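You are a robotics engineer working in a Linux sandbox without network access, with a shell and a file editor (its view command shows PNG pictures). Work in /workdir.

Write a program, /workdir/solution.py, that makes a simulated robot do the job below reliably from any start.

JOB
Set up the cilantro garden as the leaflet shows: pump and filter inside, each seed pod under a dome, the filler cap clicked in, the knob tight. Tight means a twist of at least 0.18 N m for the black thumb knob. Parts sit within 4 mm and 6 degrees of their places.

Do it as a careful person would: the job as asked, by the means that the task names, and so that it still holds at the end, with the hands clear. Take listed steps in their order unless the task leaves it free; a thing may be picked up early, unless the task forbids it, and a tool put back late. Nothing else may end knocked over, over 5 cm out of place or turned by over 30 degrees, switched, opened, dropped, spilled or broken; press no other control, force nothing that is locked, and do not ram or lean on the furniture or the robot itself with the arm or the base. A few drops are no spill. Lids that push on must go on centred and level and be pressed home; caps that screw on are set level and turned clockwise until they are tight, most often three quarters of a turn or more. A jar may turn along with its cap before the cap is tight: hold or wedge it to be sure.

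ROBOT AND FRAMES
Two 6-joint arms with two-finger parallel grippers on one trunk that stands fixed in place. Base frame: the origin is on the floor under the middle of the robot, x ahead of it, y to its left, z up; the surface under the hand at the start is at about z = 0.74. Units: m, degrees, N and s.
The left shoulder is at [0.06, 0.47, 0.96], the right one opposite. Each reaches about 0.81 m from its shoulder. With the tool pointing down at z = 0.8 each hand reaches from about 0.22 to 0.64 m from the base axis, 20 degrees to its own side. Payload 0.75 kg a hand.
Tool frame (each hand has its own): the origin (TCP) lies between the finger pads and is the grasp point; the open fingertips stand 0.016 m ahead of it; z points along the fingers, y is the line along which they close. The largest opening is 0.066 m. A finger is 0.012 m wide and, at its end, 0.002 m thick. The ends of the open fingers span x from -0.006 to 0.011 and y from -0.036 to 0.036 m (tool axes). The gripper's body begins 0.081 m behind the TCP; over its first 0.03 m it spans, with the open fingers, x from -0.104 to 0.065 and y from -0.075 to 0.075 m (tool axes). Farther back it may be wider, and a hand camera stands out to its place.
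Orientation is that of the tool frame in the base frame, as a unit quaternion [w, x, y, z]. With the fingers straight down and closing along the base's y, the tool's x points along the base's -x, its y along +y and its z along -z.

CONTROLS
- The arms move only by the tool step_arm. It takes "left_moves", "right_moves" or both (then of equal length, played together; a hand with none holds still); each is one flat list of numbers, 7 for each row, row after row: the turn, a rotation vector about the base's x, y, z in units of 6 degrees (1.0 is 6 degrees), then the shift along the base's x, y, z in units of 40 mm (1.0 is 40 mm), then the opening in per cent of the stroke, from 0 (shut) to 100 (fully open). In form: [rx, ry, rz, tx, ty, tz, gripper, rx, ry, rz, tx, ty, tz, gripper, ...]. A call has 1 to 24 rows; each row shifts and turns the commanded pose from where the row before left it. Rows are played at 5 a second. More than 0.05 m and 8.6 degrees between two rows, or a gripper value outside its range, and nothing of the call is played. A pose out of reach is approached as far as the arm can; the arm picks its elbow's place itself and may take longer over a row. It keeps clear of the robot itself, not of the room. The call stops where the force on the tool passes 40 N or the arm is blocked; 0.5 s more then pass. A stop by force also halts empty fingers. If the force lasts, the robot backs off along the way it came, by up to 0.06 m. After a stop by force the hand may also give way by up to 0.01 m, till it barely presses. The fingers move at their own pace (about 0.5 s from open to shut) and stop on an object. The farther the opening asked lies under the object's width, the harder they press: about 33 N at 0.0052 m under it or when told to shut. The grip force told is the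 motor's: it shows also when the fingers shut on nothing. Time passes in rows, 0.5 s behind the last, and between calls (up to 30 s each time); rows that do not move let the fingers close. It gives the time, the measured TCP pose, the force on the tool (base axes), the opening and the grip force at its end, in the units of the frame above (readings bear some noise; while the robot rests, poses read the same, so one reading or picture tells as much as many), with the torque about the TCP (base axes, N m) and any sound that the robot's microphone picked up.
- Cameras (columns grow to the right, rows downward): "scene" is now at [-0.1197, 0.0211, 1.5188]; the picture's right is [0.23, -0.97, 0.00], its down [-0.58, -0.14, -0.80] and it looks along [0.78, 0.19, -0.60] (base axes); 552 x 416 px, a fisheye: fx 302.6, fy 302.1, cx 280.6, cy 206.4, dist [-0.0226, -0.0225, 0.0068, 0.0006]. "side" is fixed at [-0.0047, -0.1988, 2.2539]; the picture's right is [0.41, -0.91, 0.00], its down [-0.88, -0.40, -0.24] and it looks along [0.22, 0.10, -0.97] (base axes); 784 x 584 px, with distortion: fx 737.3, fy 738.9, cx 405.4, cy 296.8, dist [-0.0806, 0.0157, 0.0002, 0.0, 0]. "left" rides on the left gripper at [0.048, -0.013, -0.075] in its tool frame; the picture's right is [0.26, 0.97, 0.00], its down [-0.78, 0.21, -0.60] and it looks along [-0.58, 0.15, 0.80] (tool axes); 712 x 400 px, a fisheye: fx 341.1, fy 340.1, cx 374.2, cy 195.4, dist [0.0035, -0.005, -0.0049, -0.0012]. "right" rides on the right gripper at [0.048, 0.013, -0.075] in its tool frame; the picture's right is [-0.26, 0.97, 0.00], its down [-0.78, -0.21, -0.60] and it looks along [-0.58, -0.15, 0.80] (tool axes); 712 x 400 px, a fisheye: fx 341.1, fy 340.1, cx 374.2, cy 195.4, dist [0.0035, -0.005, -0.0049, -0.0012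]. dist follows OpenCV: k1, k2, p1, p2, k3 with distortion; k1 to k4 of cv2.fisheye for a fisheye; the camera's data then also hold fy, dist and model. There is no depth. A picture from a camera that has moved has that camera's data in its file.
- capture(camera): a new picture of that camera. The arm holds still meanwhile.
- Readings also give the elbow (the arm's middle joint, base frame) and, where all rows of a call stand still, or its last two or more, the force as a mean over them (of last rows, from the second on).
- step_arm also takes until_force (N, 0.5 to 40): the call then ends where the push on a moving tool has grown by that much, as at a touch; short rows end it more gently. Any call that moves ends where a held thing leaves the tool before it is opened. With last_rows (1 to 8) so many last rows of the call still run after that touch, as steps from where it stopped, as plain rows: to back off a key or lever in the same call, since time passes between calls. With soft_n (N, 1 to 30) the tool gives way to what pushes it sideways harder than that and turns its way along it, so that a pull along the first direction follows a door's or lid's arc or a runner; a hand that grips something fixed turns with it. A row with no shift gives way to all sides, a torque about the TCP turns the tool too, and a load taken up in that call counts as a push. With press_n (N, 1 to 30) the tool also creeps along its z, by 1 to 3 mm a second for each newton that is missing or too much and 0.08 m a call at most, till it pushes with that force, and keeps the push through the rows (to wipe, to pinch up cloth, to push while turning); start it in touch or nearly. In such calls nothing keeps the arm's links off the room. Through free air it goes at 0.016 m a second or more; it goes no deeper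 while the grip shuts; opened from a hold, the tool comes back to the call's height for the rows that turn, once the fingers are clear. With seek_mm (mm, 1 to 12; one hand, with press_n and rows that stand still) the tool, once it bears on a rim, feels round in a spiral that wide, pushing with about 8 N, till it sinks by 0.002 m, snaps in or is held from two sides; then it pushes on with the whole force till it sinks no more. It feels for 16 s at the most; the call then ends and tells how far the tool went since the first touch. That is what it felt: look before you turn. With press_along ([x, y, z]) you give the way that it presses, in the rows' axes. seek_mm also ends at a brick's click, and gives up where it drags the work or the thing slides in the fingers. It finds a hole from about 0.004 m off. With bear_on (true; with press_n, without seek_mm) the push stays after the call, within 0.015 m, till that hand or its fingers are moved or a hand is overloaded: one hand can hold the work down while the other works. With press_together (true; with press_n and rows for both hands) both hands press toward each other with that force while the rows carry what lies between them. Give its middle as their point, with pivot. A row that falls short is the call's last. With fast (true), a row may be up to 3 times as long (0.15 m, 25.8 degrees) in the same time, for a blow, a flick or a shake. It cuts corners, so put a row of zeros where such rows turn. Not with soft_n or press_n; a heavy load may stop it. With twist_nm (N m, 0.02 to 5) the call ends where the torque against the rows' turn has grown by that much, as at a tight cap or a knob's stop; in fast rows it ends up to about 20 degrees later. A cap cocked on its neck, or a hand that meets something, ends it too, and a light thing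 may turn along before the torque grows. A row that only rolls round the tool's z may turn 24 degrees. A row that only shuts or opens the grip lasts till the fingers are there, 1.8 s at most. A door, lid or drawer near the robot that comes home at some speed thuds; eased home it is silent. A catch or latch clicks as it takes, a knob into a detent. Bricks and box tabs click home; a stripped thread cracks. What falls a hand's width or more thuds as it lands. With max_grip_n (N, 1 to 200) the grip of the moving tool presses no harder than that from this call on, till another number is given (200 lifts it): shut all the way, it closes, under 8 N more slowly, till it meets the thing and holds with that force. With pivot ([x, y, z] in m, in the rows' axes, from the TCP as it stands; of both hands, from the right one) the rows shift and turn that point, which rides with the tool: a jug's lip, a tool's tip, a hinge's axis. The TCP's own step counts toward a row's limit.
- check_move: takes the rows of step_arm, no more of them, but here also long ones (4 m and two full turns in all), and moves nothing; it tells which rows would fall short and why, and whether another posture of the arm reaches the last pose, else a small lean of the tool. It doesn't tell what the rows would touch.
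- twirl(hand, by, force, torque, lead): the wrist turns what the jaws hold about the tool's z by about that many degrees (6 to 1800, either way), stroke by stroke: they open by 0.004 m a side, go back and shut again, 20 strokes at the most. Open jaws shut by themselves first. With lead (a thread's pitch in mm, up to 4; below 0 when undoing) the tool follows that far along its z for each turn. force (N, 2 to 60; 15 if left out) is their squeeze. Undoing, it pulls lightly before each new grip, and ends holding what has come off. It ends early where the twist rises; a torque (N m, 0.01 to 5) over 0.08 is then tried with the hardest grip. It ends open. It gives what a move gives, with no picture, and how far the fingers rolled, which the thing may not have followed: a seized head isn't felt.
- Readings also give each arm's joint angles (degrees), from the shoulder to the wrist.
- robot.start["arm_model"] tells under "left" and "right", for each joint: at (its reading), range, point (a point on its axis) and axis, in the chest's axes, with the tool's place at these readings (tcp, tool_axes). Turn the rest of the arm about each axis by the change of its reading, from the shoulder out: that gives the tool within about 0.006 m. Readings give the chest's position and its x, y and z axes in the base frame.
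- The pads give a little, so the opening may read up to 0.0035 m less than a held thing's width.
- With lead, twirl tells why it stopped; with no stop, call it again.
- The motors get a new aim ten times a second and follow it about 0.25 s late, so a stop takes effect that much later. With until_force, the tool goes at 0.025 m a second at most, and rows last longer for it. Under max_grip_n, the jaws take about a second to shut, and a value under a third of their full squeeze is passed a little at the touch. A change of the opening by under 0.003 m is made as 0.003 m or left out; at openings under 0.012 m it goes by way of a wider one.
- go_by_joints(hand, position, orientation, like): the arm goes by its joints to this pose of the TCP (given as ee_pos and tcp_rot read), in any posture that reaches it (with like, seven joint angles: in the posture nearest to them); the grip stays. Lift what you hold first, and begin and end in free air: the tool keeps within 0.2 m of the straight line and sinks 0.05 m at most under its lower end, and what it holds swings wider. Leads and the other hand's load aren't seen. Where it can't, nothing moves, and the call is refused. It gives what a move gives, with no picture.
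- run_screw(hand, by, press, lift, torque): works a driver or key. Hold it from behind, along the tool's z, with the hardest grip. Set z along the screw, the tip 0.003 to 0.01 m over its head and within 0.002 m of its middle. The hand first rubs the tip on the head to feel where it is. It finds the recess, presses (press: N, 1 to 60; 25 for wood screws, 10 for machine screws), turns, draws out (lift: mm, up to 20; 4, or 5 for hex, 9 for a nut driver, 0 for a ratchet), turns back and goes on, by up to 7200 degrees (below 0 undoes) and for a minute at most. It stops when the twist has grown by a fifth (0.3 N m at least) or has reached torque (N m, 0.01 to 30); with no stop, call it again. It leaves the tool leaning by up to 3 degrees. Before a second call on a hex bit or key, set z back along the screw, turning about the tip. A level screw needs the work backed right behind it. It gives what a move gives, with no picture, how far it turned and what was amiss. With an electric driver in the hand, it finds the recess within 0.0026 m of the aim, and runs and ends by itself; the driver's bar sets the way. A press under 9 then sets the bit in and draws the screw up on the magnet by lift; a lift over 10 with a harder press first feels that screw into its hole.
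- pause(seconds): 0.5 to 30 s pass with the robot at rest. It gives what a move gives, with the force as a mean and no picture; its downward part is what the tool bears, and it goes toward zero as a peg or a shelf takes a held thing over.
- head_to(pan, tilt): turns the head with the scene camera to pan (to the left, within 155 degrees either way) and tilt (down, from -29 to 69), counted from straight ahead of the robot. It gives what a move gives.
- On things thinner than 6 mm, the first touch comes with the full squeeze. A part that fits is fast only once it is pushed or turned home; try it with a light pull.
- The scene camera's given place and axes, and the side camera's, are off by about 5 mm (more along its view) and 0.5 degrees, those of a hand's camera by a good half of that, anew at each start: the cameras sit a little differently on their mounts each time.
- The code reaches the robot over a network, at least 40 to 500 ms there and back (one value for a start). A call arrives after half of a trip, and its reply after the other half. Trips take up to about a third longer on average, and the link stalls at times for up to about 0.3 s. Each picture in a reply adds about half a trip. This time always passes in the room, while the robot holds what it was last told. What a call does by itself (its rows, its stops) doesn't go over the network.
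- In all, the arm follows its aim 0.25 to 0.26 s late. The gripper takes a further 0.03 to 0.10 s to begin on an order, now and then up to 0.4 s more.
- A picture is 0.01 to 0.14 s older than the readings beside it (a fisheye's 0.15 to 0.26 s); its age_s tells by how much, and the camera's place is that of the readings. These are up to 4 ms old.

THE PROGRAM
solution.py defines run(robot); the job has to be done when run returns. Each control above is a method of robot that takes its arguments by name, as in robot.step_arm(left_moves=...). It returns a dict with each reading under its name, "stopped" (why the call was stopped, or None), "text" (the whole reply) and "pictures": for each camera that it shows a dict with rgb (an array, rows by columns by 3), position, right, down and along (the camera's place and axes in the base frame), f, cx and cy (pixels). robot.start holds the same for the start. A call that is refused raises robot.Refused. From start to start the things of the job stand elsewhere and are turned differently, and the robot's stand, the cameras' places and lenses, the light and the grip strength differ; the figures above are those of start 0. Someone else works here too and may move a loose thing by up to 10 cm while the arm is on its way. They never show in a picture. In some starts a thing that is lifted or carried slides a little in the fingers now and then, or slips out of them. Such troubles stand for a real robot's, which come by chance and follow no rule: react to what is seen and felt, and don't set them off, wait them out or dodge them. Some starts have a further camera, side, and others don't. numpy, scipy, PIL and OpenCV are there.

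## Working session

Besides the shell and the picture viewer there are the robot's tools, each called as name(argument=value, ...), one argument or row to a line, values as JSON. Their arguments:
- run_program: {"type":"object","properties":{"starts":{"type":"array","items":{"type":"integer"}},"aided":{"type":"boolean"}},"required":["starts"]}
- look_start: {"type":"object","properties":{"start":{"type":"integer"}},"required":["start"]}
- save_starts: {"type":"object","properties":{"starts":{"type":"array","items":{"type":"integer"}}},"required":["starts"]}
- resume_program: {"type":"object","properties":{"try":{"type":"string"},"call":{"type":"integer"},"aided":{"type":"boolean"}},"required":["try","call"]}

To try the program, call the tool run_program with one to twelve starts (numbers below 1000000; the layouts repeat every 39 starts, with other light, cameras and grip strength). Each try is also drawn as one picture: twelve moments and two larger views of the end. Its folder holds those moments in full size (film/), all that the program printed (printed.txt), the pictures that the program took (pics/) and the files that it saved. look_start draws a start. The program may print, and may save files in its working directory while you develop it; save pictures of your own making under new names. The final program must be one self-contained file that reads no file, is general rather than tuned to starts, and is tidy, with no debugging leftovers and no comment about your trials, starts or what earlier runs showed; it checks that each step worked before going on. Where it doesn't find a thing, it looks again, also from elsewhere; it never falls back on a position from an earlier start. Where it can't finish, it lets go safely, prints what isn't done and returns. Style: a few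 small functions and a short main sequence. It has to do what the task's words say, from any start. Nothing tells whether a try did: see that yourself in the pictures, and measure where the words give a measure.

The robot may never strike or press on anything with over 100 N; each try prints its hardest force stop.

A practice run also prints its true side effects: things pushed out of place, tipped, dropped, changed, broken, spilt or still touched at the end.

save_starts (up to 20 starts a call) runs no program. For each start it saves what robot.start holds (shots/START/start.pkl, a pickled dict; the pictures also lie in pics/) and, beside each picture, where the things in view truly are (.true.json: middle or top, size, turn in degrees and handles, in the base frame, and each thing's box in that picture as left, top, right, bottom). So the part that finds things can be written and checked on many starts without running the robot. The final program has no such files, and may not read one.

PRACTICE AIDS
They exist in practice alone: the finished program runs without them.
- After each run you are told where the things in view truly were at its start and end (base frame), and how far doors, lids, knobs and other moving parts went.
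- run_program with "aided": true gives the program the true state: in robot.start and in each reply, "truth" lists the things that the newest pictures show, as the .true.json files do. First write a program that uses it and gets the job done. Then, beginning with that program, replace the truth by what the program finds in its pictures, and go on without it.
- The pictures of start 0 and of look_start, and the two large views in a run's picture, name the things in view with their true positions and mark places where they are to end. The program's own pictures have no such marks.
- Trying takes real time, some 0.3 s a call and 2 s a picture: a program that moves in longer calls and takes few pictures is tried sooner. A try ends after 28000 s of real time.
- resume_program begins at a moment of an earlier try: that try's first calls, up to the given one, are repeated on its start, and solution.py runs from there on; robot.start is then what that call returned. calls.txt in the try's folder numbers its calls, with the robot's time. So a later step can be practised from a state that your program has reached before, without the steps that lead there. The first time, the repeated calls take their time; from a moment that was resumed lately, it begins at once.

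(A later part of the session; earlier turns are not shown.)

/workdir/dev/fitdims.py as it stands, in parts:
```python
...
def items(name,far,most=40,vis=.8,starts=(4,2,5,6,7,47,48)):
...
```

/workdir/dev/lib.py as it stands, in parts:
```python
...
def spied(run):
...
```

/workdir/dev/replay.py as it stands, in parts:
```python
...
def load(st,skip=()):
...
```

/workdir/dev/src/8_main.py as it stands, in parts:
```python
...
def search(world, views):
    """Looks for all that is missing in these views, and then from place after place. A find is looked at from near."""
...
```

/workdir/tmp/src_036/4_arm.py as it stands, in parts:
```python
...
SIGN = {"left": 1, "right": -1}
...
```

```bash
cd /workdir/dev; cat src/3*; cat src/7* src/8*
```

```text
# ---------------------------------------------------------------- pictures

# Colours against the table's wood, as logarithms of red / green, green / blue and green.
TONES = [("wood", 0, 0, 0), ("wood", 0.01, -0.02, -0.25), ("wood", 0, 0, 0.17), ("wood", -0.08, -0.08, 0.2),
         ("wood", 0.02, 0.02, -0.45), ("tan", -0.06, 0.01, 0.3), ("tan", -0.01, 0.11, -0.2),
         ("white", -0.26, -0.3, 0.65), ("white", -0.26, -0.32, 0.3), ("white", -0.28, -0.3, 1),
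         ("clear", -0.21, -0.17, 0.25), ("dark", -0.2, -0.28, -0.55), ("dark", -0.16, -0.22, -1),
         ("dark", -0.19, -0.24, -0.2), ("brown", -0.05, -0.13, -0.45), ("brown", -0.05, -0.14, -0.1),
         ("red", 0.7, -0.25, -0.4),
         ("green", -0.65, 0.15, 0.38), ("green", -0.5, 0.12, 0),
         ("blue", -0.55, -0.75, 0), ("blue", -0.42, -0.55, -0.5), ("blue", -0.33, -0.47, 0.05)]


class View:
    """One fisheye picture, the pose of its camera and the mask of what is not covered."""

    def __init__(self, picture):
        self.lens, self.rgb = picture, picture["rgb"]
        self.pose = np.eye(4)
        self.pose[:3] = np.c_[picture["right"], picture["down"], picture["along"], picture["position"]]
        self.pose = twist(untwist(self.pose))
        self.height, self.width = self.rgb.shape[:2]
        vivid = cv2.transform(self.soft(), np.eye(3) - 0.4 / 3)
        self.slopes = [np.int16(cv2.Sobel(vivid, cv2.CV_32F, *way, scale=16)) for way in ((1, 0), (0, 1))]
        self.grain = float(np.median(norm(self.slopes[0][::3, ::3], axis=2)))
        self.free = np.zeros((self.height, self.width), np.uint8)
        cv2.circle(self.free, (int(picture["cx"]), int(picture["cy"])), int(1.04 * picture["f"]), 1, -1)
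        self.free[:3] = self.free[-3:] = self.free[:, :3] = self.free[:, -3:] = 0
        self.edge_maps = self.tones = None

    def soft(self):
        return cv2.GaussianBlur(self.rgb.astype(np.float32), (0, 0), 0.9)

    def warp(self, angle):
        return np.polyval([*self.lens["dist"][::-1], 1], np.minimum(angle ** 2, 1.7))

    def project(self, points):
        x, y, z = np.moveaxis(apply(inv(self.pose), points), -1, 0)
        radius = np.hypot(x, y) + 1e-12
        angle = np.arctan2(radius, z)
        scale, lens = angle * self.warp(angle) / radius, self.lens
        return np.stack([lens["cx"] + lens["f"] * x * scale, lens["cy"] + lens["fy"] * y * scale], -1)

    def ground(self, pixels, z):
        """Where the rays of these pixels meet the height z."""
        flat = (np.asarray(pixels, float) - [self.lens["cx"], self.lens["cy"]]) / [self.lens["f"], self.lens["fy"]]
        angle = radius = norm(flat, axis=-1, keepdims=True)
        for _ in range(6):
            angle = radius / self.warp(angle)
        rays = np.concatenate([unit(flat) * np.sin(angle), np.cos(angle)], -1) @ self.pose[:3, :3].T
        return self.pose[:3, 3] + rays * (z - self.pose[2, 3]) / np.minimum(rays[..., 2:], -0.01)

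    def sample(self, image, pixels):
        flat = np.asarray(pixels, np.float32).reshape(-1, 2)
        rows = np.resize(flat, (len(flat) // 512 + 1, 512, 2))
        values = cv2.remap(image, rows, None, cv2.INTER_LINEAR).reshape(-1, *image.shape[2:])
        return values[:len(flat)].reshape(np.shape(pixels)[:-1] + image.shape[2:])

    def coloured(self, *names):
        """The mask of the pixels that have one of these colours."""
        if self.tones is None:
            logs = np.log(self.soft() + 8)
            warmth = logs[..., 0] - logs[..., 2]
            warm = (self.free > 0) & (warmth > 0.35) & (logs[..., 0] - logs[..., 1] < 0.5) & (logs[..., 1] > 4)
            usual = np.median(logs[warm], 0) if warm.sum() > 2000 else np.log(np.float32([128, 98, 72]))
            wood = np.float32((self.free > 0) & (np.abs(warmth - usual[0] + usual[2]) < 0.2) & (logs[..., 1] > usual[1] - 0.45))[..., None]
            near = cv2.blur(cv2.blur(np.dstack([logs * wood, wood]), (61, 61)), (61, 61))
            r, g, b = np.moveaxis(logs - (near[..., :3] + 0.002 * usual) / (near[..., 3:] + 0.002), -1, 0)
            self.tones, least = np.zeros_like(self.free), np.inf
            for k, (_, x, y, z) in enumerate(TONES):
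                off = (r - g - x) ** 2 + (g - b - y) ** 2 + 0.16 * (g - z) ** 2
                self.tones[off < least], least = k, np.minimum(least, off)
        return np.uint8([tone[0] in names for tone in TONES])[self.tones]

    def silhouette(self, shape, T):
        mask, eye = np.zeros_like(self.free), self.pose[:3, 3]
        for points in shape.hulls:
            rays = apply(T, points) - eye
            rays = unit(rays[cv2.convexHull(np.float32(rays[:, :2] / np.minimum(rays[:, 2:], -0.005)), returnPoints=False)])
            rim = rays + (np.roll(rays, -1, 0) - rays) * np.arange(8)[:, None] / 8
            cv2.fillPoly(mask, [np.int32(self.project(eye + rim.reshape(-1, 3)) * 4)], 1, shift=2)
        return mask

    def match(self, kind, T, shown):
        """How much more of a kind's colour lies inside its outline at T than around it, where the mask shown is set."""
        inside, colour = self.silhouette(kind.shape, T), self.coloured(*kind.colours)
        around = cv2.dilate(inside, np.ones((9, 9))) - cv2.dilate(inside, np.ones((3, 3)))
        inner, outer = ((colour * part * shown).sum() / ((part * shown).sum() + 1) for part in (inside, around))
        return max(0, inner - outer)

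    def cover(self, corners):
        """Masks out the convex body with these corners."""
        share = np.linspace(0, 1, 7 if len(corners) < 20 else 1)[:, None, None, None]
        points = corners if len(share) == 1 else corners[:, None] * share + corners * (1 - share)
        hull = cv2.convexHull(np.clip(self.project(points.reshape(-1, 3)), -2000, 2000).astype(np.int32))
        cv2.fillConvexPoly(self.free, hull, 0)
        cv2.polylines(self.free, [hull], True, 0, 7)

    def contrast(self, gx, gy, a, b):
        """How plainly (0 to 1) an edge with the normal (a, b) shows in these slopes."""
        across, along = gx * a + gy * b, gy * a - gx * b
        g = np.sqrt(np.einsum("...i,...i", across, across)) - np.sqrt(np.einsum("...i,...i", along, along))
        return np.maximum(g, 0) / (np.abs(g) + 4 * self.grain)

    def normals(self, points, ways):
        pixels = self.project(points)
        way = unit(self.project(points + ways * 1e-4) - pixels)
        return pixels, np.c_[-way[:, 1], way[:, 0]]

    def rates(self, points, frame):
        """The shift in pixels of the points for each unit of a twist in this frame."""
        axes = frame[:3, :3].T
        moves = np.concatenate([axes + 0 * points[:, None],
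                                np.cross(np.radians(axes), (points - frame[:3, 3])[:, None]) * 1000], 1)
        shifts = self.project(points[:, None] + moves * 1e-5) - self.project(points)[:, None]
        return np.swapaxes(shifts, 1, 2) * ([1e5] * 3 + [1e2] * 3)

    def nearest_edges(self, pixels, normals, reach):
        """How far along each normal the picture has an edge, and how plain that is."""
        steps = np.arange(-reach - 0.5, reach + 0.6, 0.5)
        line = pixels[:, None] + normals[:, None] * steps[:, None]
        g = self.contrast(*(self.sample(s, line) for s in self.slopes), *normals.T[..., None, None])
        peaks = g[:, 1:-1] * (g[:, 1:-1] >= g[:, :-2]) * (g[:, 1:-1] > g[:, 2:])
        i, k = np.arange(len(g)), np.argmax(peaks * np.exp(-(steps[1:-1] / reach) ** 2), 1)
        a, b, c = g[i, k], g[i, k + 1], g[i, k + 2]
        offsets = steps[k + 1] + 0.25 * np.clip((a - c) / (a - 2 * b + c - 1e-6), -1, 1)
        return offsets, np.clip(2 * peaks[i, k] - 0.4, 0, 1)

    def search(self, points, ways, frame, span, fine=2.0):
        """The twist within span that lays these edges best on the picture's."""
        if self.edge_maps is None:
            turns = np.arange(8, dtype=np.float32) * np.pi / 8
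            self.edge_maps = np.array([np.uint8(255 * np.where(self.free, cv2.GaussianBlur(self.contrast(
                *self.slopes, np.cos(t), np.sin(t)), (0, 0), 0.8), 0.15)) for t in turns])
        some = np.linspace(0, len(points) - 1, min(200, len(points))).astype(int)
        (pixels, normals), rates = self.normals(points[some], ways[some]), self.rates(points[some], frame)
        counts = np.ceil(np.array(span) * np.sqrt((rates ** 2).sum(1).mean(0)) / fine).astype(int)
        twists = grid(*(np.linspace(-a, a, 2 * n + 1) for a, n in zip(span, counts)))
        kinds, scores = np.round(np.arctan2(normals[:, 1], normals[:, 0]) * 8 / np.pi).astype(int) % 8, []
        for batch in np.array_split(twists, len(twists) // 2000 + 1):
            u, v = (np.clip(batch @ rates[:, k].T + pixels[:, k] + 0.5, 0, size - 1).astype(int)
                    for k, size in enumerate((self.width, self.height)))
            scores.append(self.edge_maps[kinds, v, u].mean(1))
        return twists[np.argmax(np.concatenate(scores))]

    def edges(self, shape, T, hidden=None):
        """The edges of a shape at T that should show, in the base frame."""
        points, ways = shape.outline(apply(inv(T), self.pose[:3, 3]))
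        points, ways = apply(T, points), ways @ T[:3, :3].T
        shown = self.sample(self.free, self.project(points)) > 0
        if hidden:
            shown[shown] = ~hidden(points[shown], self.pose[:3, 3])
        return points[shown], ways[shown]

    def fit(self, shape, T, doubt, span=None, hidden=None, frame=None, reaches=(4, 3, 2, 2, 1.5)):
        """Moves a shape onto its edges in the picture, by a twist in frame that stays near doubt.

        Gives the pose, the share of its edges that were found and the information matrix."""
        frame = pose(T[:3, 3]) if frame is None else frame
        prior, x = (np.array(doubt) + 1e-7) ** -2, np.zeros(6)
        for k, reach in enumerate(((None,) if span else ()) + reaches):
            move = frame @ twist(x) @ inv(frame)
            if k in (0, 1 if span else 0, 3):
                points, ways = self.edges(shape, move @ T, hidden)
                points, ways = apply(inv(move), points), ways @ move[:3, :3]
            if len(points) < 12:
                return T, 0.0, np.zeros((6, 6))
            if reach is None:
                x = self.search(points, ways, frame, span)
                continue
            pixels, normals = self.normals(apply(move, points), ways @ move[:3, :3].T)
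            offsets, plain = self.nearest_edges(pixels, normals, reach)
            J, step = np.einsum("ni,nij->nj", normals, self.rates(apply(move, points), frame @ pose(x[:3]))), np.zeros(6)
            for _ in range(4):
                weighted = J.T * plain / (4 + ((offsets - J @ step) * 6 / reach) ** 2)
                step = np.linalg.solve(weighted @ J + np.diag(prior), weighted @ offsets - prior * x)
            x = x + step
        return frame @ twist(x) @ inv(frame) @ T, np.mean(plain * (np.abs(offsets - J @ step) < 1)), weighted @ J


FINGER_EDGE = np.array([[14.8, 17.8, -19], [8.4, 0.15, 16.5], [-1.7, -0.15, 15.5], [-16.3, 4.1, -25.1]]) / 1000
FINGER = np.array([[8.4, 0, 16.5], [-1.7, 0, 15.5], [8.4, 2, 16.5], [-1.7, 2, 15.5],
                   [20, 5, -38], [-25, 6.5, -50], [20, 33, -48], [-25, 30, -50]]) / 1000
KNUCKLE = np.array([[x, y, z] for y in (6, 33) for x, z in (
    (19, -39), (27, -42), (31, -47), (30, -55), (20, -60), (24, -80), (-25, -80), (-25, -50))]) / 1000


def both_fingers(points, gap):
    return [(points + [0, gap / 2, 0]) * [1, sign, 1] for sign in (-1, 1)]


class FingerEdges:
    def __init__(self, gap):
        corners = np.array(both_fingers(FINGER_EDGE, gap))
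        sides = np.diff(corners, axis=1)[:, :, None]
        self.points = (corners[:, :-1, None] + sides * np.linspace(0.1, 0.9, 16)[:, None]).reshape(-1, 3)
        self.ways = np.repeat(unit(sides), 16, 2).reshape(-1, 3)

    def outline(self, _):
        return self.points, self.ways


def nominal_mount(side):
    s = SIGN[side]
    return twist(untwist(np.array([[0.2563 * s, -0.7756, -0.5769, 0.0483], [0.9666, 0.2059 * s, 0.1526 * s, -0.0128 * s],
                                   [0, -0.5967, 0.8025, -0.0745], [0, 0, 0, 1]])))


def true_mount(picture, side, gap):
    """The hand camera's pose in the frame of the fingers, from where they show in its picture."""
    view = View(picture)
    view.pose = nominal_mount(side)
    fingers, _, _ = view.fit(FingerEdges(gap), np.eye(4), [0.004] * 3 + [0.3] * 3, [0.009] * 3 + [0] * 3,
                             frame=pose(view.pose[:3, 3]), reaches=(3, 2, 2, 1.5))
    return inv(fingers) @ view.pose


# ---------------------------------------------------------------- bringing the tank within reach

BENCH = 0.315 + 0.03j
SHELF = pose((0.115, 0.0, 0.833))
PINCHES = [(complex(x, y), 0) for x in (-0.1, -0.055, 0.055, 0.1) for y in (-0.0571, 0.0571)] + [
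    (-0.0571j, 0), (-0.1463, 90), (0.1463, 90)]


def track_garden(world):
    """Finds the tank with all that is on it again, from the head. Gives that view."""
    for arm in world.arms:
        if not arm.parked:
            park(world, arm)
    view, tank = world.picture(), world.of(TANK)[0]
    garden, hidden, fits = Group([tank] + [t for t in world.garden() if t is not tank], TANK, DECK), hidden_by([world.plate]), []
    for x, y, yaw in grid((0, -0.07, 0.07), (0, -0.07, 0.07), (0, -14, 14, -28, 28)):
        T = pose(tank.pose[:3, 3] + [x, y, 0], (0, 0, yaw)) @ pose(-tank.pose[:3, 3]) @ tank.pose
        fits.append(view.fit(garden, T, [0.04, 0.04, 0.001, 0.1, 0.1, 8], [0.04, 0.04, 0, 0, 0, 8], hidden))
    T, share, _ = max(fits, key=lambda fit: fit[1])
    DBG("locate", view, tank, T, share)
    if share < 0.3:
        raise Trouble("the tank is lost")
    world.move_garden(flatten(T, tank.pose) @ inv(tank.pose))
    return view


def slide(place, turn, pinch, shift):
    """The tank's place and turn (complex numbers) after a point of it is pulled along a straight line."""
    lever = pinch * turn
    before = np.angle(lever * np.conj(shift))
    after = 2 * np.arctan(np.tan(before / 2) * np.exp(-np.abs(shift * lever) / (np.abs(lever) ** 2 + 0.09 ** 2)))
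    swing = np.exp(1j * (after - before))
    return place + lever + shift - lever * swing, turn * swing


def tank_pose(place, turn):
    return pose((place.real, place.imag, TABLE), (0, 0, np.angle(turn, deg=True)))


def off_bench(place, turn):
    socket = np.abs(place + 0.044j * turn - complex(*shoulder("left")[:2]))
    return np.abs(place - BENCH) + 0.12 * np.abs(turn.real) + 2 * np.maximum(0, socket - 0.54)


def reachable(*points):
    spans = [np.abs(np.array(np.broadcast_arrays(*points)) - complex(*shoulder(side)[:2])) for side in SIGN]
    return np.any([span.max(0) < 0.585 for span in spans], 0) & (points[-1].real > 0.25)


def pulls(world, tank):
    """Plans of two pulls that bring the tank to the bench, the best first.

    Gives for each the first pinch, the tank's poses in the first pull and in both, and the things in the way."""
    start = complex(*tank.pose[:2, 3]), complex(*tank.pose[:2, 0])
    spots, span = np.array([p for p, _ in PINCHES]), np.arange(-0.3, 0.301, 0.015)
    k, shift = (x.ravel() for x in np.meshgrid(np.arange(len(spots)), (span[:, None] + 1j * span).ravel()))
    held = start[0] + spots[k] * start[1]
    k, shift = (x[reachable(held, held + shift) & (np.abs(shift) > 0.01)] for x in (k, shift))
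    place, turn = (x[:, None] for x in slide(*start, spots[k], shift))
    held, goal = place + spots * turn, BENCH + spots * 1j * np.sign(turn.imag)
    second = np.where(reachable(held, goal) & (off_bench(place, turn) > 0.012), goal - held, 0)
    cost = (8 * np.maximum(0.01, off_bench(*slide(place, turn, spots, second))) + off_bench(place, turn) / 2
            + np.abs(shift)[:, None] + np.abs(second) + 0.1 * (second != 0))
    i, j = np.unravel_index(np.argsort(cost, None)[:4000], cost.shape)
    shares = np.linspace(0, 1, 9)
    places, turns = np.concatenate([slide(*start, spots[k[i], None], shift[i, None] * shares),
                                    slide(place[i], turn[i], spots[j, None], second[i, j, None] * shares)], 2)
    others = [thing for thing in world.things if thing not in world.garden() and thing.pose[2, 3] < 0.8]
    gaps = []
    for thing in others:
        rim = apply(thing.pose, thing.shape.points[::len(thing.shape.points) // 16]) @ [1, 1j, 0]
        local = (rim - places[..., None]) / turns[..., None]
        gaps.append(np.maximum(np.abs(local.real) - 0.152, np.abs(local.imag) - 0.06).min(2))
    gaps = np.array(gaps)
    blocked = gaps[..., 1:].min(2) < np.clip(gaps[..., 0] - 0.002, 0.012, 0.025)
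    corners = places[..., None] + turns[..., None] * (grid((-0.152, 0, 0.152), (-0.06, 0.06)) @ [1, 1j])
    room = world.room[tuple(np.moveaxis(cells(np.stack([corners.real, corners.imag, 0 * corners.real], -1)), -1, 0))].min(2)
    fine = (room.min(1) > min(0.02, room[0, 0] - 0.004)) & (corners.real.min((1, 2)) > 0.215)
    cost = cost[i, j] + np.array([0.1 + 2 * thing.shape.radius for thing in others]) @ blocked + 5 * ~fine
    for n in np.argsort(cost)[:300]:
        poses = [tank_pose(*state) for state in zip(places[n], turns[n])]
        yield PINCHES[k[i[n]]], poses[:9], poses, [thing for thing, hit in zip(others, blocked[:, n]) if hit]


def best_pinch(world, tank, pinch, poses, blockers):
    """The arm and the tool's pose in the tank's frame for a pull, or None."""
    grips = pose((pinch[0].real, pinch[0].imag, 0.043)) @ spin(2, pinch[1] + np.array([0, 180]))
    tools = (grips[:, None] @ spin(1, 180 + np.array([-20, -10, 0, 10, 20])) @ inv(PAD)).reshape(-1, 4, 4)
    path = np.array(poses)[::2, None] @ tools
    costs = np.array([effort(world, arm, path, 0.024, tank, *blockers).sum(0)
                      + NO_WAY * (np.abs(np.diff(arm.joints(path), axis=0)).max((0, 2)) > 90) for arm in world.arms])
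    side, k = np.unravel_index(costs.argmin(), costs.shape)
    return (world.arms[side], tools[k]) if costs.min() < NO_WAY else None


def pull(world, tank, arm, tool, poses):
    arm.opening = 100
    travel(world, arm, backed(tank.pose @ tool, 0.07))
    seen = locate(world, look(world, arm), tank)
    if seen is None:
        return
    arm.opening = 100 * 0.026 / OPEN
    arm.line(backed(seen @ tool, 0.045))
    arm.settle(backed(seen @ tool, 0.045), 0.003, 1)
    arm.line(seen @ tool, pace=0.012)
    arm.settle(seen @ tool, 0.002, 2)
    arm.spread(0, max_grip_n=200)
    arm.line(*(T @ tool for T in poses[1:]), pace=0.012)
    lag = (poses[-1] @ tool - arm.hand())[:3, 3] * [1, 1, 0]
    DBG("pull", arm, poses[-1] @ tool)
    arm.shift(lag, 3)
    arm.shift(-0.8 * lag, 2)
    world.move_garden(poses[-1] @ inv(tank.pose))
    arm.spread(0.026)
    arm.line(backed(arm.hand(), 0.06), pace=0.015)


def bring_tank(world):
    """Pulls the tank to where both hands reach all of it. The deck waits on the robot's base meanwhile."""
    for _ in range(24):
        tank, deck = world.of(TANK)[0], world.of(DECK)[0]
        if off_bench(complex(*tank.pose[:2, 3]), complex(*tank.pose[:2, 0])) < 0.025:
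            return
        if deck.pose[2, 3] < 0.8:
            spot = SHELF @ spin(2, 90 * np.sign(deck.pose[1, 0]))
            plan = best_grasp(world, deck, raised(spot, 0.008))
            DBG("plan", deck, plan)
            pick(world, deck, *plan[1:])
            set_down(world, plan[1], spot)
        for pinch, poses, swept, blockers in pulls(world, tank):
            how = best_pinch(world, tank, pinch, poses, blockers)
            if how and all(best_grasp(world, thing, thing.pose)[0] < NO_WAY for thing in blockers):
                break
        else:
            raise Trouble("there is no way to pull the tank near")
        DBG("pulls", pinch, swept, blockers, how)
        if blockers:
            side = -1 if blockers[0].kind in (BASKET, POD, DOME) else 1
            taken = [apply(T, TANK.shape.points * [1.12, 1.3, 1]) for T in swept]
            put_aside(world, blockers[0], (0.4, 0.35 * side, 0), taken)
        else:
            pull(world, tank, *how, poses)
            track_garden(world)
    raise Trouble("the tank does not come near")


# ---------------------------------------------------------------- the job

OUTLOOKS = [(0.27, 0.38, 0.97, 0, -20), (0.42, 0.38, 0.97, 0, -5), (0.42, 0.2, 0.97, 0, 0), (0.27, 0.2, 0.97, 10, -20),
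            (0.33, 0.05, 0.95, 55, 0), (0.4, 0.1, 0.93, -10, 25), (0.4, 0.1, 0.96, -55, 0)]
PLACES = [(0.4, 0.1, TABLE), (0.35, -0.35, TABLE), (0.35, 0.4, TABLE), (0.58, -0.2, TABLE), (0.58, 0.3, TABLE)]


def survey(world):
    for arm in world.arms:
        arm.play(arm.curved(arm.hand(), down((0.25, 0.42 * SIGN[arm.side], 1.1))))
    world.robot.head_to(pan=0, tilt=55)
    views = [world.picture()]
    for arm in world.arms:
        sign = SIGN[arm.side]
        for x, y, z, yaw, pitch in OUTLOOKS:
            T = down((x, sign * y, z), sign * (np.degrees(np.arctan2(y - 0.47, x - 0.06)) + yaw), pitch)
            arm.play(arm.curved(arm.hand(), T))
            views.append(world.picture(arm))
        arm.play(arm.curved(arm.hand(), down((0.25, 0.42 * sign, 1.1))))
    world.survey(views)


def look_around(world, place):
    """Up to three views of one hand on a place, from different sides."""
    ways = grid(range(0, 360, 20), (-20, 0, 20, 35), (0.04, 0.11), (0.16, 0.23))
    tools = np.array([down(place, yaw, pitch) @ pose((back, 0, -height)) for yaw, pitch, back, height in ways])
    cost = (ways[:, 1] / 25) ** 2 + 10 * ways[:, 2:].sum(1) + NO_WAY * (world.clearance(carried(tools, hand_points(OPEN))) < 0.025)
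    arm = min(world.arms, key=lambda a: np.sort(cost + strain(a, tools))[:40].sum())
    cost, views = cost + strain(arm, tools), []
    while len(views) < 3 and cost.min() < NO_WAY:
        arm.opening = 100
        travel(world, arm, tools[cost.argmin()])
        views.append(world.picture(arm))
        cost += NO_WAY * (np.cos(np.radians(ways[:, 0] - ways[cost.argmin(), 0])) > 0.6)
    return views


def search(world, views):
    """Looks for all that is missing in these views, and then from place after place. A find is looked at from near."""
    for place in [None] + PLACES:
        wanted = [kind for kind in [TANK] + STEPS if world.lacks(kind)]
        if wanted and place:
            views += look_around(world, np.array(place))
        for kind in wanted:
            while world.lacks(kind) and world.find_stray(views, kind, 0.1 if place is PLACES[-1] else 0.17):
                near = look_around(world, world.things[-1].middle())
                world.things.pop()
                views += near
                if not world.find_stray(near or views, kind, 0.1 if place is PLACES[-1] else 0.17):
                    break
    for view in views:
        world.sight(view)
    world.adjust()
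    DBG("map", world)


def recover(world, thing):
    """Frees the hands and maps anew what may have moved, above all this thing."""
    views = [track_garden(world)]
    for arm in world.arms:
        if arm.load:
            unload(world, arm)
    if thing and thing.kind is not TANK:
        views += look_around(world, thing.middle())
        if thing in world.things and (thing.home is None or all(locate(world, view, thing, True) is None for view in views[1:])
                                      and world.find_stray(views, thing.kind, 0.3)):
            for other in world.garden():
                if other is not thing and other.kind.on is thing.kind:
                    world.take(other)
            world.take(thing)
    search(world, views)


def jobs(world):
    """The kinds and homes that are still to be done, in the leaflet's order."""
    return [(kind, home) for kind in STEPS for home in kind.homes if not any(thing.home is home for thing in world.things)]


def assemble(world):
    troubles = []
    for _ in range(60):
        try:
            if troubles:
                recover(world, troubles[-1].thing)
            DBG("step", world, jobs(world)[0][0].name if jobs(world) else "tighten")
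            if not jobs(world):
                return tighten(world)
            if world.of(DECK) and world.of(DECK)[0].home is None:
                bring_tank(world)
            install(world, *jobs(world)[0])
            troubles = []
        except Trouble as trouble:
            print("Trouble:", trouble)
            troubles.append(trouble)
            if len(troubles) > 6:
                raise


def withdraw(world):
    """Lays down what the hands hold and takes them clear."""
    for arm in world.arms:
        try:
            if arm.load:
                unload(world, arm)
            if not arm.parked:
                park(world, arm)
        except (Trouble, world.robot.Refused) as trouble:
            print(f"The {arm.side} hand is not clear:", trouble)


def main(robot):
    world = World(robot)
    try:
        survey(world)
        DBG("step", world, "surveyed")
        search(world, [])
        assemble(world)
    except (Trouble, robot.Refused) as trouble:
        print("Stopped:", trouble)
    withdraw(world)
    left = [kind.name for kind, _ in jobs(world)] + ["tightening the knob"] * (not world.tight)
    print("Not done: " + ", ".join(left) if left else "The garden is set up.")
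```

```bash
cd /workdir/dev; cat t8.py; cat why.py; cat lib.py; cat lg.sh; cat fake.py | head -80
```

```text
from why import *
import re
for s,k in ((12,POD),(13,BASKET),(14,BASKET),(16,LAMP),(17,DOME),(19,PUMP),(79,POD)):
    L=open(f'../runs/036_start{s}/log.txt').read();i=L.index('no way to move the '+k.name);n=int(re.findall(r'(\d+) +\d+ step',L[:i])[-1])
    w=ck(f'036_start{s}',n);th=max([t for t in w.of(k) if t.home is None],key=lambda t:t.pose[0,3]);print(s,n,k.name,at(th.pose),'room',w.room[tuple(cells(th.pose[:3,3]))]);why(w,th)
from lib import *
def why(w,th):
    rows=[]
    for arm,(grip,width) in itertools.product(w.arms,th.kind.grips):
        tools=th.pose@th.kind.turns[:,None]@grip@spin(1,180-LEANS)@inv(PAD)
        T=tools.reshape(-1,4,4);q=arm.joints(T);m=np.minimum(q-LOWEST,HIGHEST-q);q2=arm.joints(raised(T,.04));m2=np.minimum(q2-LOWEST,HIGHEST-q2).min(1)
        pts=hand_points(min(OPEN,width+SLACK));c=w.clearance(carried(T,np.vstack([pts,pts[::3]-[0,0,.03]])))
        for i in range(len(T)):
            if lean(T[i])>105: rows.append((min(m[i].min()-3,m2[i]-3,(c[i]-.001)*1000),arm.side,at(T[i]),'w%.0f'%(width*1e3),'joint',m[i].argmin(),'%.0f up %.0f'%(m[i].min(),m2[i]),'clear %.1f'%(c[i]*1e3)))
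    for r in sorted(rows,key=lambda r:-r[0])[:4]: print('  ','%.1f'%r[0],*r[1:])
if __name__=='__main__':
  for st,n,k in ((40,460,POD),(42,695,POST),(50,252,FILTER)):
    w=ck(f'031_start{st}',n);th=[t for t in w.of(k) if t.home is None][0];print(st,at(th.pose));why(w,th)
import glob,pickle,sys,time
def DBG(*a): pass
exec(''.join(open(f).read() for f in sorted(glob.glob('/workdir/dev/src/[1-8]_*.py'))))
from plot import grid as sheet, panel
np.set_printoptions(precision=4, suppress=True, linewidth=170)
def bright(im,g=.75,top=230): return np.clip(255*(im/top)**g,0,255).astype(np.uint8)
def draw(view,items,scale=2,crop=None,hidden=None):
    im=cv2.resize(bright(view.rgb),None,fx=scale,fy=scale,interpolation=cv2.INTER_CUBIC);pts=[]
    for k,(shape,T) in enumerate(items):
        P,D=view.edges(shape,T,hidden);uv=(view.project(P)+.5)*scale-.5;pts.append(uv)
        for u in uv: cv2.circle(im,tuple(np.round(u*16).astype(int)),12,[(255,0,255),(0,255,255),(255,255,0),(0,255,0)][k%4],-1,cv2.LINE_AA,4)
    if crop:
        c=np.vstack(pts);c=(c.min(0)+c.max(0))/2 if len(c) else np.array([356,200])*scale
        im=cv2.getRectSubPix(im,crop,tuple(float(v) for v in np.round(c)))
    return im
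def label(im,t): cv2.putText(im,str(t),(4,14),0,.45,(255,255,255),3);cv2.putText(im,str(t),(4,14),0,.45,(200,0,0),1);return im
def show(ims,n): sheet(ims,n,'/workdir/tmp/m.png')
NAMES={'garden tank':'tank','green deck':'deck','water pump':'pump','blue filter':'filter','net basket':'basket','cilantro seed pod':'pod','clear dome':'dome'}
def truths(l): return [(NAMES[t['name']],pose([*t['centre'][:2],t['foot_top_z'][0]],[0,0,t['yaw']])) for t in l['truth']]
class Fake:
    def __init__(s,start): s.start=start
BY={k.name:k for ks in KINDS for k in ks}
def surveyed(st):
    Vs,Ts,wood=pickle.load(open(f'/workdir/tmp/sv_{st}.pkl','rb'));V=[]
    for lens,T,free in Vs: v=View(lens);v.pose=T;v.free=free;V.append(v)
    return V,[Thing(BY[n],T) for n,T in Ts],wood
class FakeRobot:
    start=pickle.load(open('/workdir/shots/0/start.pkl','rb'))
def offline(st):
    V,T,maps=surveyed(st);w=World(FakeRobot);w.things=T;w.wood,w.room,w.table=maps;w.bare=w.wood>0;return w,V

def spied(run):
    import ast
    L=open(glob.glob(f'/workdir/runs/{run}*/spy.txt')[0]).read().split('\n');out={}
    for a,b in zip(L[::2],L[1::2]):
        d={'head':a,'text':b}
        for part in b.strip().split(' | '):
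            k,_,v=part.partition(': ')
            try: d[k]=ast.literal_eval(v)
            except Exception: pass
        out[int(a.split()[0])]=d
    return out
def q_of(r,side):
    w,*ax=r[side+'_tcp_rot'];return backward(side,pose(r[side+'_ee_pos'],unit(np.array(ax))*2*np.degrees(np.arctan2(norm(ax),w))))
def jac(side,q):
    T=forward(side,q);out=[]
    for d in np.eye(6)*1e-3:
        U=forward(side,q+d);out.append(np.r_[(U-T)[:3,3],np.radians(untwist(U@inv(T))[3:])]/np.radians(1e-3))
    return np.array(out).T
def ck(run,n):
    import zlib,io
    d={'robot':FakeRobot}
    for k in [k for ks in KINDS+[(PLATE,)] for k in ks]:
        d['k'+k.name],d['s'+k.name]=k,k.shape
        for i,h in enumerate(k.homes): d['h%d'%i+k.name]=h
    for nm,c in globals().items():
        if isinstance(c,type): d['c'+nm]=c
    u=pickle.Unpickler(io.BytesIO(zlib.decompress(open(glob.glob(f'/workdir/runs/{run}*/ck{n:04d}.bin')[0],'rb').read())));u.persistent_load=d.get;return u.load()

def mm(T): return '(%.1f %.1f %.1f | %.1f %.1f %.1f)' % (*(untwist(T) * ([1e3] * 3 + [1] * 3)),)
def diff(A, B): return '[%.1f %.1f %.1f | %.1f %.1f %.1f]' % (*(A - B)[:3, 3] * 1e3, *untwist(A @ inv(B))[3:])
def at(T): return '<%.0f %.0f %.0f y%.0f l%.0f>' % (*T[:3, 3] * 1e3, heading(T), lean(T))
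lg () { awk -v a=$2 -v b=$3 '{ if ($1+0>0 && $1!="call") n=$1+0; if (n>=a && n<=b) print }' /workdir/runs/$1/log.txt | sed -E 's/to aim \([^)]*\)//; s/ +/ /g; s/to home//; s/^ ?([0-9]+) [0-9]+/\1/' | grep -vE "${5:-locate (deck|tank)|route}" | cut -c1-${4:-110}; }
import lib
from lib import *
from scipy.spatial.transform import Rotation as Rot
class Sim:
    class Refused(Exception): pass
    def __init__(s):
        s.start=FakeRobot.start;s.T={d:forward(d,q_of(s.start,d)) for d in SIGN};s.gap={d:.066 for d in SIGN};s.t=0;s.n=0;s.width=.03
    def reply(s):
        r={'stopped':None,'text':''};s.t+=.8;s.n+=1
        for d in SIGN:
            x,y,z,w=Rot.from_matrix(s.T[d][:3,:3]).as_quat();r.update({d+'_ee_pos':s.T[d][:3,3].copy(),d+'_tcp_rot':[w,x,y,z],d+'_finger_gap':s.gap[d],d+'_force':[0,0,0],d+'_torque':[0,0,0]})
        return r
    def step_arm(s,**k):
        for d in SIGN:
            for r in np.reshape(k.get(d+'_moves',[]),(-1,7)):
                assert norm(r[:3])*6<=8.6 and norm(r[3:6])*.04<=.05,r
                p=s.T[d][:3,3]+r[3:6]*.04;s.T[d]=pose(turn=r[:3]*6)@s.T[d];s.T[d][:3,3]=p;s.t+=.2;s.gap[d]=r[6]*.00066 or s.width
        return s.reply()
    def pause(s,seconds): s.t+=seconds-.5;return s.reply()
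lib.FRICTION=FRICTION*1e-3;lib.FRICTION_BY_REACH=0;lib.STIFFNESS=STIFFNESS*1e3
lib.look=lambda w,a:w.robot.pause(.5);lib.locate=lambda w,v,t,loose=0:t.pose;lib.check_hold=lambda w,a,v:0;lib.check_seat=lib.run_down=lambda *a:None;lib.sight_home=lambda w,a,b,h:b.pose@h
def tg(w):
    for a in w.arms:
        if not a.parked: park(w,a)
lib.track_garden=tg;lib.tighten=lambda a:True;Arm.anchor=lambda s:0
_pick=lib.pick
def pick(w,t,a,tool,width): w.robot.width=width;_pick(w,t,a,tool,width)
lib.pick=pick
def rec(w,t): raise SystemExit
lib.recover=rec
def D(k,*a):
    if k=='plan': print('%s%s%.1f@%d'%(a[0].kind.name,a[1][1] and a[1][1].side[0],a[1][0],w.robot.t),end=' ')
    if k=='aside': print('ASIDE',a[0],at(a[1]),at(a[2]),a[3],end=' ')
    if k=='route' and (a[1] or a[2]<.008 or a[0]>.2 or a[3]): print('[rise %.2f bow %.2f clear %.3f beyond %.0f]'%a,end=' ')
lib.DBG=D;lib.diff=lambda *a:0
for st in map(int,sys.argv[1:]):
    w,V=offline(st);w.robot=Sim()
    for a in w.arms: a.robot=w.robot;a.parked=False
    t0=time.time()
    try: assemble(w)
    except SystemExit: pass
    print('\n',st,'calls',w.robot.n,'sim %.0f'%w.robot.t,'cpu %.0f'%(time.time()-t0))
```

```bash
cd /workdir/dev; . ~/.env; python - <<'E'
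import pickle
s=pickle.load(open('/workdir/shots/0/start.pkl','rb'))
for j in s['arm_model']['left']['joints'] if 'joints' in s['arm_model']['left'] else s['arm_model']['left']: print(j)
E
time python t8.py
```

```text
at
range
point
axis
slides
tcp
tool_axes
12 403 pod <671 -120 750 y-2 l86> room 0.0087876
   -6.7 right <662 -160 760 y95 l135> w26 joint 1 8 up 13 clear -5.7
   -6.7 right <662 -152 760 y-92 l135> w26 joint 1 2 up 7 clear -5.7
   -7.1 right <662 -162 759 y102 l133> w26 joint 4 -2 up 2 clear -6.1
   -7.4 right <661 -158 760 y88 l135> w26 joint 1 3 up 8 clear -6.4
13 268 basket <675 -52 740 y1 l0> room 0.07353799
   -3.2 right <669 -58 784 y-134 l120> w41 joint 1 -0 up 4 clear 6.1
   -4.9 right <669 -55 785 y-149 l130> w41 joint 1 -2 up 3 clear 6.0
   -5.4 right <667 -59 781 y46 l130> w41 joint 1 -2 up 2 clear -3.8
   -5.5 right <666 -57 781 y31 l130> w41 joint 1 -1 up 2 clear -4.5
14 320 basket <682 -74 740 y-0 l0> room 0.15502638
   -1.1 right <676 -77 785 y-150 l130> w41 joint 1 2 up 6 clear 6.0
   -2.0 right <674 -81 781 y45 l130> w41 joint 1 1 up 6 clear 6.0
   -2.1 right <674 -76 784 y-165 l120> w41 joint 1 1 up 6 clear 6.1
   -2.5 right <677 -78 785 y-135 l130> w41 joint 1 0 up 5 clear 6.0
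16 650 lamp <709 198 740 y-122 l0> room 0.128
   -1.8 left <701 203 759 y148 l140> w44 joint 1 3 up 8 clear -0.8
   -2.1 left <697 205 755 y-32 l140> w44 joint 1 4 up 6 clear -1.1
   -2.5 left <700 204 758 y148 l130> w44 joint 4 2 up 4 clear -1.5
   -6.0 left <698 204 757 y-32 l150> w44 joint 1 -3 up -2 clear 1.3
17 636 dome <654 30 740 y0 l0> room 0.11993799
   -5.3 left <648 33 765 y150 l130> w48 joint 1 -2 up 3 clear 5.8
   -5.6 left <649 35 765 y135 l130> w48 joint 1 -3 up 3 clear 5.8
   -5.6 left <648 36 764 y135 l120> w48 joint 4 -3 up -2 clear 0.3
   -7.5 left <647 34 764 y150 l120> w48 joint 4 -4 up -4 clear 0.3
19 48 pump <658 -64 740 y37 l0> room 0.16381398
   -2.9 right <653 -68 776 y-143 l130> w34 joint 4 1 up 4 clear -1.9
   -3.9 right <654 -67 777 y-143 l140> w34 joint 1 -1 up 3 clear 6.0
   -4.5 right <654 -67 772 y-143 l140> w34 joint 1 -2 up 3 clear 6.0
   -4.9 right <653 -68 771 y-143 l130> w34 joint 4 0 up 3 clear -3.9
79 458 pod <688 -162 740 y-3 l0> room 0.032
   -4.4 right <680 -162 784 y177 l120> w26 joint 1 5 up 10 clear -3.4
   -4.4 right <678 -161 783 y177 l110> w26 joint 3 1 up 4 clear -3.4
   -6.0 right <681 -162 785 y177 l130> w26 joint 1 5 up 9 clear -5.0
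   -6.0 right <677 -161 781 y-3 l130> w26 joint 1 5 up 10 clear -5.0
real	0m2.492s
user	0m2.372s
sys	0m0.108s
```

```bash
cd /workdir/dev; . ~/.env; python - <<'E'
import pickle
s=pickle.load(open('/workdir/shots/0/start.pkl','rb'))
print(s['arm_model']['left']['range'],s['arm_model']['left']['at'])
E
grep -h "stretched" ../runs/036_start*/spy.txt | cut -c1-50 | sort | uniq -c | sort -rn | head -3; grep -ho "[^|]*stretched[^|]*" ../runs/036_start*/spy.txt | sed -E 's/[0-9.]+/N/g' | sort | uniq -c | head; python - <<'E'
from lib import *
import glob
# extreme joint readings over batch 036
for r in (12,13,14,15,16,17,18,19,79,81,82,89):
    S=spied(f'036_start{r}');Q=[];
    for n,d in S.items():
        for side in SIGN:
            k=side+'_joint angles'
            if k in d: Q.append(d[k])
    Q=np.array(Q);print(r,Q.min(0),Q.max(0))
E
```

```text
[[-175.0, 175.0], [-104.0, 70.0], [0.0, 0.0], [2.0, 178.0], [-175.0, 175.0], [-105.0, 126.0], [-175.0, 175.0]] [52.73, 21.0, 0.0, 64.23, 0.0, 95.99, 52.37]
      1     clock: 545.5 | left_ee_pos: [0.2496, 0.4171, 1
      1     clock: 1453.1 | left_ee_pos: [0.6394, 0.2568, 
      1     clock: 1446.7 | left_ee_pos: [0.6411, 0.264, 0
     18  left hand out of reach, approached as far as the arm can: row N (row N: the arm is stretched; short by N m and N degrees) 
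      1  right hand out of reach, approached as far as the arm can: row N (row N: the arm is stretched; short by N m and N degrees) 
12 [  -6.2  -30.2    0.    21.3  -36.2   30.  -152.6] [ 84.2  59.2   0.  135.5  40.3 105.9 156.3]
13 [   9.6  -30.4    0.    43.8  -16.2   29.9 -143.5] [ 86.   57.9   0.  137.4  41.5 104.8 157.4]
14 [   5.6  -30.6    0.    12.5  -38.3   33.6 -149.7] [ 83.4  68.8   0.  135.8  11.9 102.4  84.2]
15 [ -15.   -30.3    0.    23.5   -4.7   31.2 -134.9] [ 83.6  59.4   0.  136.   17.4 106.3 139.7]
16 [ -31.2  -30.4    0.    13.1  -76.3   16.9 -151.3] [ 84.   64.3   0.  134.9  79.6 108.7 145.1]
17 [ -25.7  -30.9    0.    34.5  -49.7   25.6 -151.1] [ 83.3  61.2   0.  131.3  85.7 102.8 149.7]
18 [ -17.7  -30.7    0.    25.7  -72.1   16.9 -155.1] [ 86.   55.8   0.  151.9  49.5 110.3 153.1]
19 [ 14.  -30.5   0.   13.9 -36.9  37.1 -55.9] [ 83.1  69.6   0.  128.6  11.5 102.2 148.1]
79 [  -7.4  -30.1    0.    38.4  -42.    35.7 -147.8] [ 84.4  56.2   0.  142.1  15.6 104.2 155. ]
81 [  -8.6  -30.9    0.    37.8  -70.6   30.5 -150.1] [ 93.   61.2   0.  138.3  38.1 102.7 152.6]
82 [  -8.1  -30.9    0.    37.5  -74.    20.2 -154.7] [ 83.6  64.3   0.  147.9  45.1 102.1 165.4]
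89 [  -9.6  -30.7    0.    13.   -70.8   17.4 -163. ] [ 94.5  66.    0.  142.8  82.  106.2 162.8]
```

```bash
cd /workdir/dev; . ~/.env; python - <<'E'
from lib import *
import glob,re
for r in (12,13,14,15,16,17,18,19,79,81,82,89):
    S=spied(f'036_start{r}')
    for n,d in S.items():
        m=re.search(r'(left|right) hand out of reach[^|]*',d['text'])
        for side in SIGN:
            q=d.get(side+'_joint angles')
            if m and m.group(1)==side or q and (q[3]<19 or q[1]>67): print(r,n,side,q,d[side+'_ee_pos'],m and m.group(0)[55:140])
E
```

```text
14 353 right [57.9, 67.8, 0.0, 12.8, -30.8, 89.8, 68.6] [0.4792, 0.0047, 0.8977] an: row 9 (row 9: joint 2 at its end (1 is at the shoulder); short by 0.008 m and 3.0
14 354 right [57.9, 68.8, 0.0, 12.5, -31.1, 89.8, 68.9] [0.4798, 0.004, 0.889] None
16 660 left [17.0, 60.6, 0.0, 17.7, 7.0, 91.8, 81.4] [0.6445, 0.2664, 0.9214] n: row 18 (row 18: the arm is stretched; short by 0.003 m and 3.0 degrees) 
16 661 left [17.8, 58.7, 0.0, 16.2, 6.8, 92.8, 117.0] [0.6427, 0.2589, 0.9491] None
16 662 left [17.8, 59.1, 0.0, 15.4, 6.7, 93.3, 117.1] [0.6424, 0.2589, 0.9493] None
16 670 left [17.5, 59.9, 0.0, 14.9, 6.8, 94.1, 99.5] [0.6415, 0.2621, 0.9432] n: row 21 (row 21: the arm is stretched; short by 0.006 m and 7.0 degrees) 
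16 671 left [18.1, 59.5, 0.0, 15.7, 6.3, 93.1, 134.5] [0.6415, 0.2568, 0.9427] None
16 672 left [18.2, 59.5, 0.0, 15.7, 6.3, 93.1, 134.5] [0.6414, 0.2567, 0.9429] None
16 682 left [17.6, 60.1, 0.0, 15.0, 6.4, 93.8, 92.5] [0.6418, 0.262, 0.9404] n: row 20 (row 20: the arm is stretched; short by 0.005 m and 7.0 degrees) 
16 683 left [18.0, 61.1, 0.0, 13.8, 6.2, 94.6, 117.4] [0.6406, 0.2591, 0.9353] n: row 4 (row 4: the arm is stretched; short by 0.003 m and 3.0 degrees) 
16 684 left [18.0, 61.3, 0.0, 13.5, 6.1, 94.5, 117.4] [0.6411, 0.2586, 0.9348] None
16 692 left [17.6, 60.0, 0.0, 14.7, 6.5, 94.3, 99.4] [0.641, 0.2622, 0.943] n: row 21 (row 21: the arm is stretched; short by 0.006 m and 7.0 degrees) 
16 693 left [18.5, 59.0, 0.0, 14.1, 6.2, 94.3, 134.9] [0.6391, 0.253, 0.9573] None
16 694 left [18.6, 59.7, 0.0, 13.8, 6.2, 94.8, 135.0] [0.638, 0.2533, 0.9505] None
16 704 left [17.4, 60.6, 0.0, 15.5, 6.6, 93.2, 88.8] [0.6433, 0.2629, 0.9322] n: row 19 (row 19: the arm is stretched; short by 0.003 m and 3.0 degrees) 
16 705 left [18.0, 60.4, 0.0, 15.2, 6.5, 93.6, 124.0] [0.6405, 0.2573, 0.9362] None
16 706 left [18.0, 59.9, 0.0, 15.4, 6.5, 93.3, 124.0] [0.6413, 0.2568, 0.9397] None
16 714 left [17.6, 59.9, 0.0, 14.7, 6.4, 94.0, 102.8] [0.6426, 0.2624, 0.9442] n: row 21 (row 21: the arm is stretched; short by 0.003 m and 3.0 degrees) 
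16 715 left [18.1, 59.6, 0.0, 15.8, 6.0, 93.2, 123.8] [0.6416, 0.2583, 0.9406] n: row 4 (row 4: the arm is stretched; short by 0.005 m and 7.0 degrees) 
16 716 left [18.1, 59.6, 0.0, 16.3, 6.0, 93.2, 123.8] [0.6403, 0.2583, 0.9384] None
16 726 left [17.3, 60.3, 0.0, 14.5, 6.7, 94.1, 92.8] [0.6428, 0.2639, 0.9411] n: row 20 (row 20: the arm is stretched; short by 0.004 m and 6.0 degrees) 
16 727 left [18.1, 58.9, 0.0, 16.0, 6.3, 93.0, 127.9] [0.6416, 0.2573, 0.9485] None
16 728 left [18.1, 58.8, 0.0, 15.1, 6.3, 93.3, 128.0] [0.6423, 0.2567, 0.9537] None
16 730 left [18.1, 58.9, 0.0, 15.2, 6.3, 93.3, 128.0] [0.642, 0.2565, 0.9532] n: row 1 (row 1: the arm is stretched; short by 0.013 m and 8.0 degrees) 
16 731 left [18.2, 58.9, 0.0, 15.2, 6.3, 93.3, 128.0] [0.6417, 0.2565, 0.9527] None
16 737 left [17.7, 60.2, 0.0, 14.9, 6.1, 93.8, 99.7] [0.6418, 0.2614, 0.9393] n: row 21 (row 21: the arm is stretched; short by 0.005 m and 7.0 degrees) 
16 738 left [18.5, 60.4, 0.0, 13.9, 6.2, 94.0, 135.0] [0.6404, 0.2538, 0.9432] None
16 739 left [18.5, 60.4, 0.0, 14.0, 6.2, 94.0, 135.0] [0.6404, 0.2536, 0.943] None
16 741 left [18.5, 57.5, 0.0, 13.7, 6.1, 96.0, 132.6] [0.6346, 0.2556, 0.9742] n: row 1 (row 1: the arm is stretched; short by 0.021 m and 3.0 degrees) 
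16 749 left [17.3, 60.0, 0.0, 16.0, 6.9, 93.2, 92.3] [0.6426, 0.2639, 0.9356] n: row 20 (row 20: the arm is stretched; short by 0.005 m and 7.0 degrees) 
16 750 left [17.9, 59.4, 0.0, 13.5, 6.6, 94.4, 127.6] [0.6417, 0.2579, 0.9562] None
16 751 left [17.9, 59.9, 0.0, 13.4, 6.6, 94.8, 127.6] [0.6404, 0.2581, 0.9511] None
16 759 left [17.5, 60.7, 0.0, 13.9, 6.2, 94.4, 92.7] [0.6429, 0.2641, 0.94] n: row 20 (row 20: the arm is stretched; short by 0.005 m and 7.0 degrees) 
16 760 left [18.2, 59.4, 0.0, 13.3, 6.0, 94.5, 128.0] [0.6416, 0.2564, 0.9571] None
16 761 left [18.3, 60.7, 0.0, 13.5, 6.0, 94.4, 128.1] [0.6408, 0.2562, 0.9417] None
16 763 left [18.3, 57.8, 0.0, 14.8, 6.2, 95.7, 124.9] [0.6343, 0.2574, 0.965] n: row 1 (row 1: the arm is stretched; short by 0.022 m and 3.0 degrees) 
16 771 left [17.2, 60.3, 0.0, 16.7, 6.7, 93.1, 88.6] [0.6423, 0.2657, 0.9286] n: row 19 (row 19: the arm is stretched; short by 0.004 m and 3.0 degrees) 
16 772 left [17.9, 60.0, 0.0, 14.6, 6.6, 94.1, 123.9] [0.641, 0.2583, 0.9437] None
16 773 left [17.9, 59.3, 0.0, 14.4, 6.6, 94.3, 124.0] [0.6404, 0.2584, 0.952] None
16 781 left [17.4, 60.2, 0.0, 14.7, 6.5, 94.5, 95.5] [0.6411, 0.264, 0.9411] n: row 20 (row 20: the arm is stretched; short by 0.003 m and 3.0 degrees) 
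16 782 left [18.2, 59.0, 0.0, 13.8, 6.3, 94.7, 130.9] [0.6399, 0.257, 0.9591] None
16 783 left [18.2, 59.5, 0.0, 13.2, 6.2, 95.1, 131.1] [0.6394, 0.2571, 0.956] None
16 785 left [18.2, 59.5, 0.0, 13.1, 6.2, 95.1, 131.1] [0.6394, 0.2568, 0.956] n: row 1 (row 1: the arm is stretched; short by 0.043 m and 7.0 degrees) 
19 124 right [62.0, 69.2, 0.0, 14.5, -36.5, 91.6, 82.1] [0.4523, 0.0148, 0.884] None
19 125 right [62.0, 69.2, 0.0, 14.4, -36.5, 91.7, 82.1] [0.4522, 0.0145, 0.8841] None
19 138 right [62.1, 67.1, 0.0, 18.8, -36.7, 89.9, 83.5] [0.4513, 0.0135, 0.8833] None
19 139 right [62.1, 67.4, 0.0, 18.4, -36.7, 90.1, 83.5] [0.4513, 0.0135, 0.8832] None
19 152 right [62.1, 69.3, 0.0, 14.4, -36.8, 91.6, 82.2] [0.452, 0.0148, 0.8841] None
19 153 right [62.1, 69.3, 0.0, 14.3, -36.8, 91.7, 82.2] [0.4519, 0.0145, 0.884] None
19 166 right [62.2, 69.6, 0.0, 14.0, -36.6, 91.8, 82.4] [0.4504, 0.0159, 0.883] None
19 167 right [62.2, 69.6, 0.0, 13.9, -36.6, 91.9, 82.4] [0.4503, 0.0158, 0.8831] None
82 674 left [35.3, 10.7, 0.0, 147.8, 1.9, 20.2, -58.3] [0.2454, 0.336, 0.7649] n: row 1 (row 1: the arm would meet the robot's body; short by 0.008 m and 1.0 degree
82 675 left [35.3, 10.7, 0.0, 147.8, 1.9, 20.2, -58.3] [0.2453, 0.3361, 0.7648] n: row 1 (row 1: the arm would meet the robot's body; short by 0.006 m and 0.0 degree
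82 676 left [35.3, 10.7, 0.0, 147.8, 1.9, 20.2, -58.2] [0.2451, 0.3361, 0.7647] n: row 1 (row 1: the arm would meet the robot's body; short by 0.007 m and 0.0 degree
89 183 left [24.3, 28.9, 0.0, 135.1, 57.7, 56.8, -162.5] [0.2063, 0.2487, 0.7762] n: row 1 (row 1: the arm would meet the robot's body; short by 0.007 m and 0.0 degree
89 184 left [24.3, 28.9, 0.0, 135.1, 57.8, 56.8, -162.6] [0.2063, 0.2487, 0.7759] n: row 1 (row 1: the arm would meet the robot's body; short by 0.007 m and 0.0 degree
89 185 left [24.3, 28.9, 0.0, 135.1, 57.8, 56.8, -162.6] [0.2061, 0.2487, 0.7759] n: row 1 (row 1: the arm would meet the robot's body; short by 0.007 m and 0.0 degree
89 350 right [58.9, 66.0, 0.0, 13.0, 5.5, 91.0, 128.3] [0.3678, 0.077, 0.8895] an: row 7 (row 7: the arm is stretched; short by 0.02 m and 7.0 degrees) 
89 351 right [58.9, 66.0, 0.0, 13.0, 5.5, 91.0, 128.3] [0.3678, 0.0771, 0.8896] None
89 367 right [68.5, 62.4, 0.0, 18.1, 5.4, 81.9, 162.8] [0.2806, 0.1412, 0.9066] None
89 368 right [68.5, 62.4, 0.0, 18.1, 5.4, 81.8, 162.8] [0.2806, 0.1411, 0.9063] None
89 370 right [63.5, 63.1, 0.0, 15.7, 6.9, 83.5, 158.5] [0.3284, 0.1216, 0.9112] None
89 647 left [66.0, 65.1, 0.0, 15.5, -9.1, 95.7, 61.2] [0.3351, -0.0707, 0.8853] None
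89 648 left [66.0, 65.1, 0.0, 15.4, -9.1, 95.8, 61.2] [0.335, -0.0707, 0.8854] None
```

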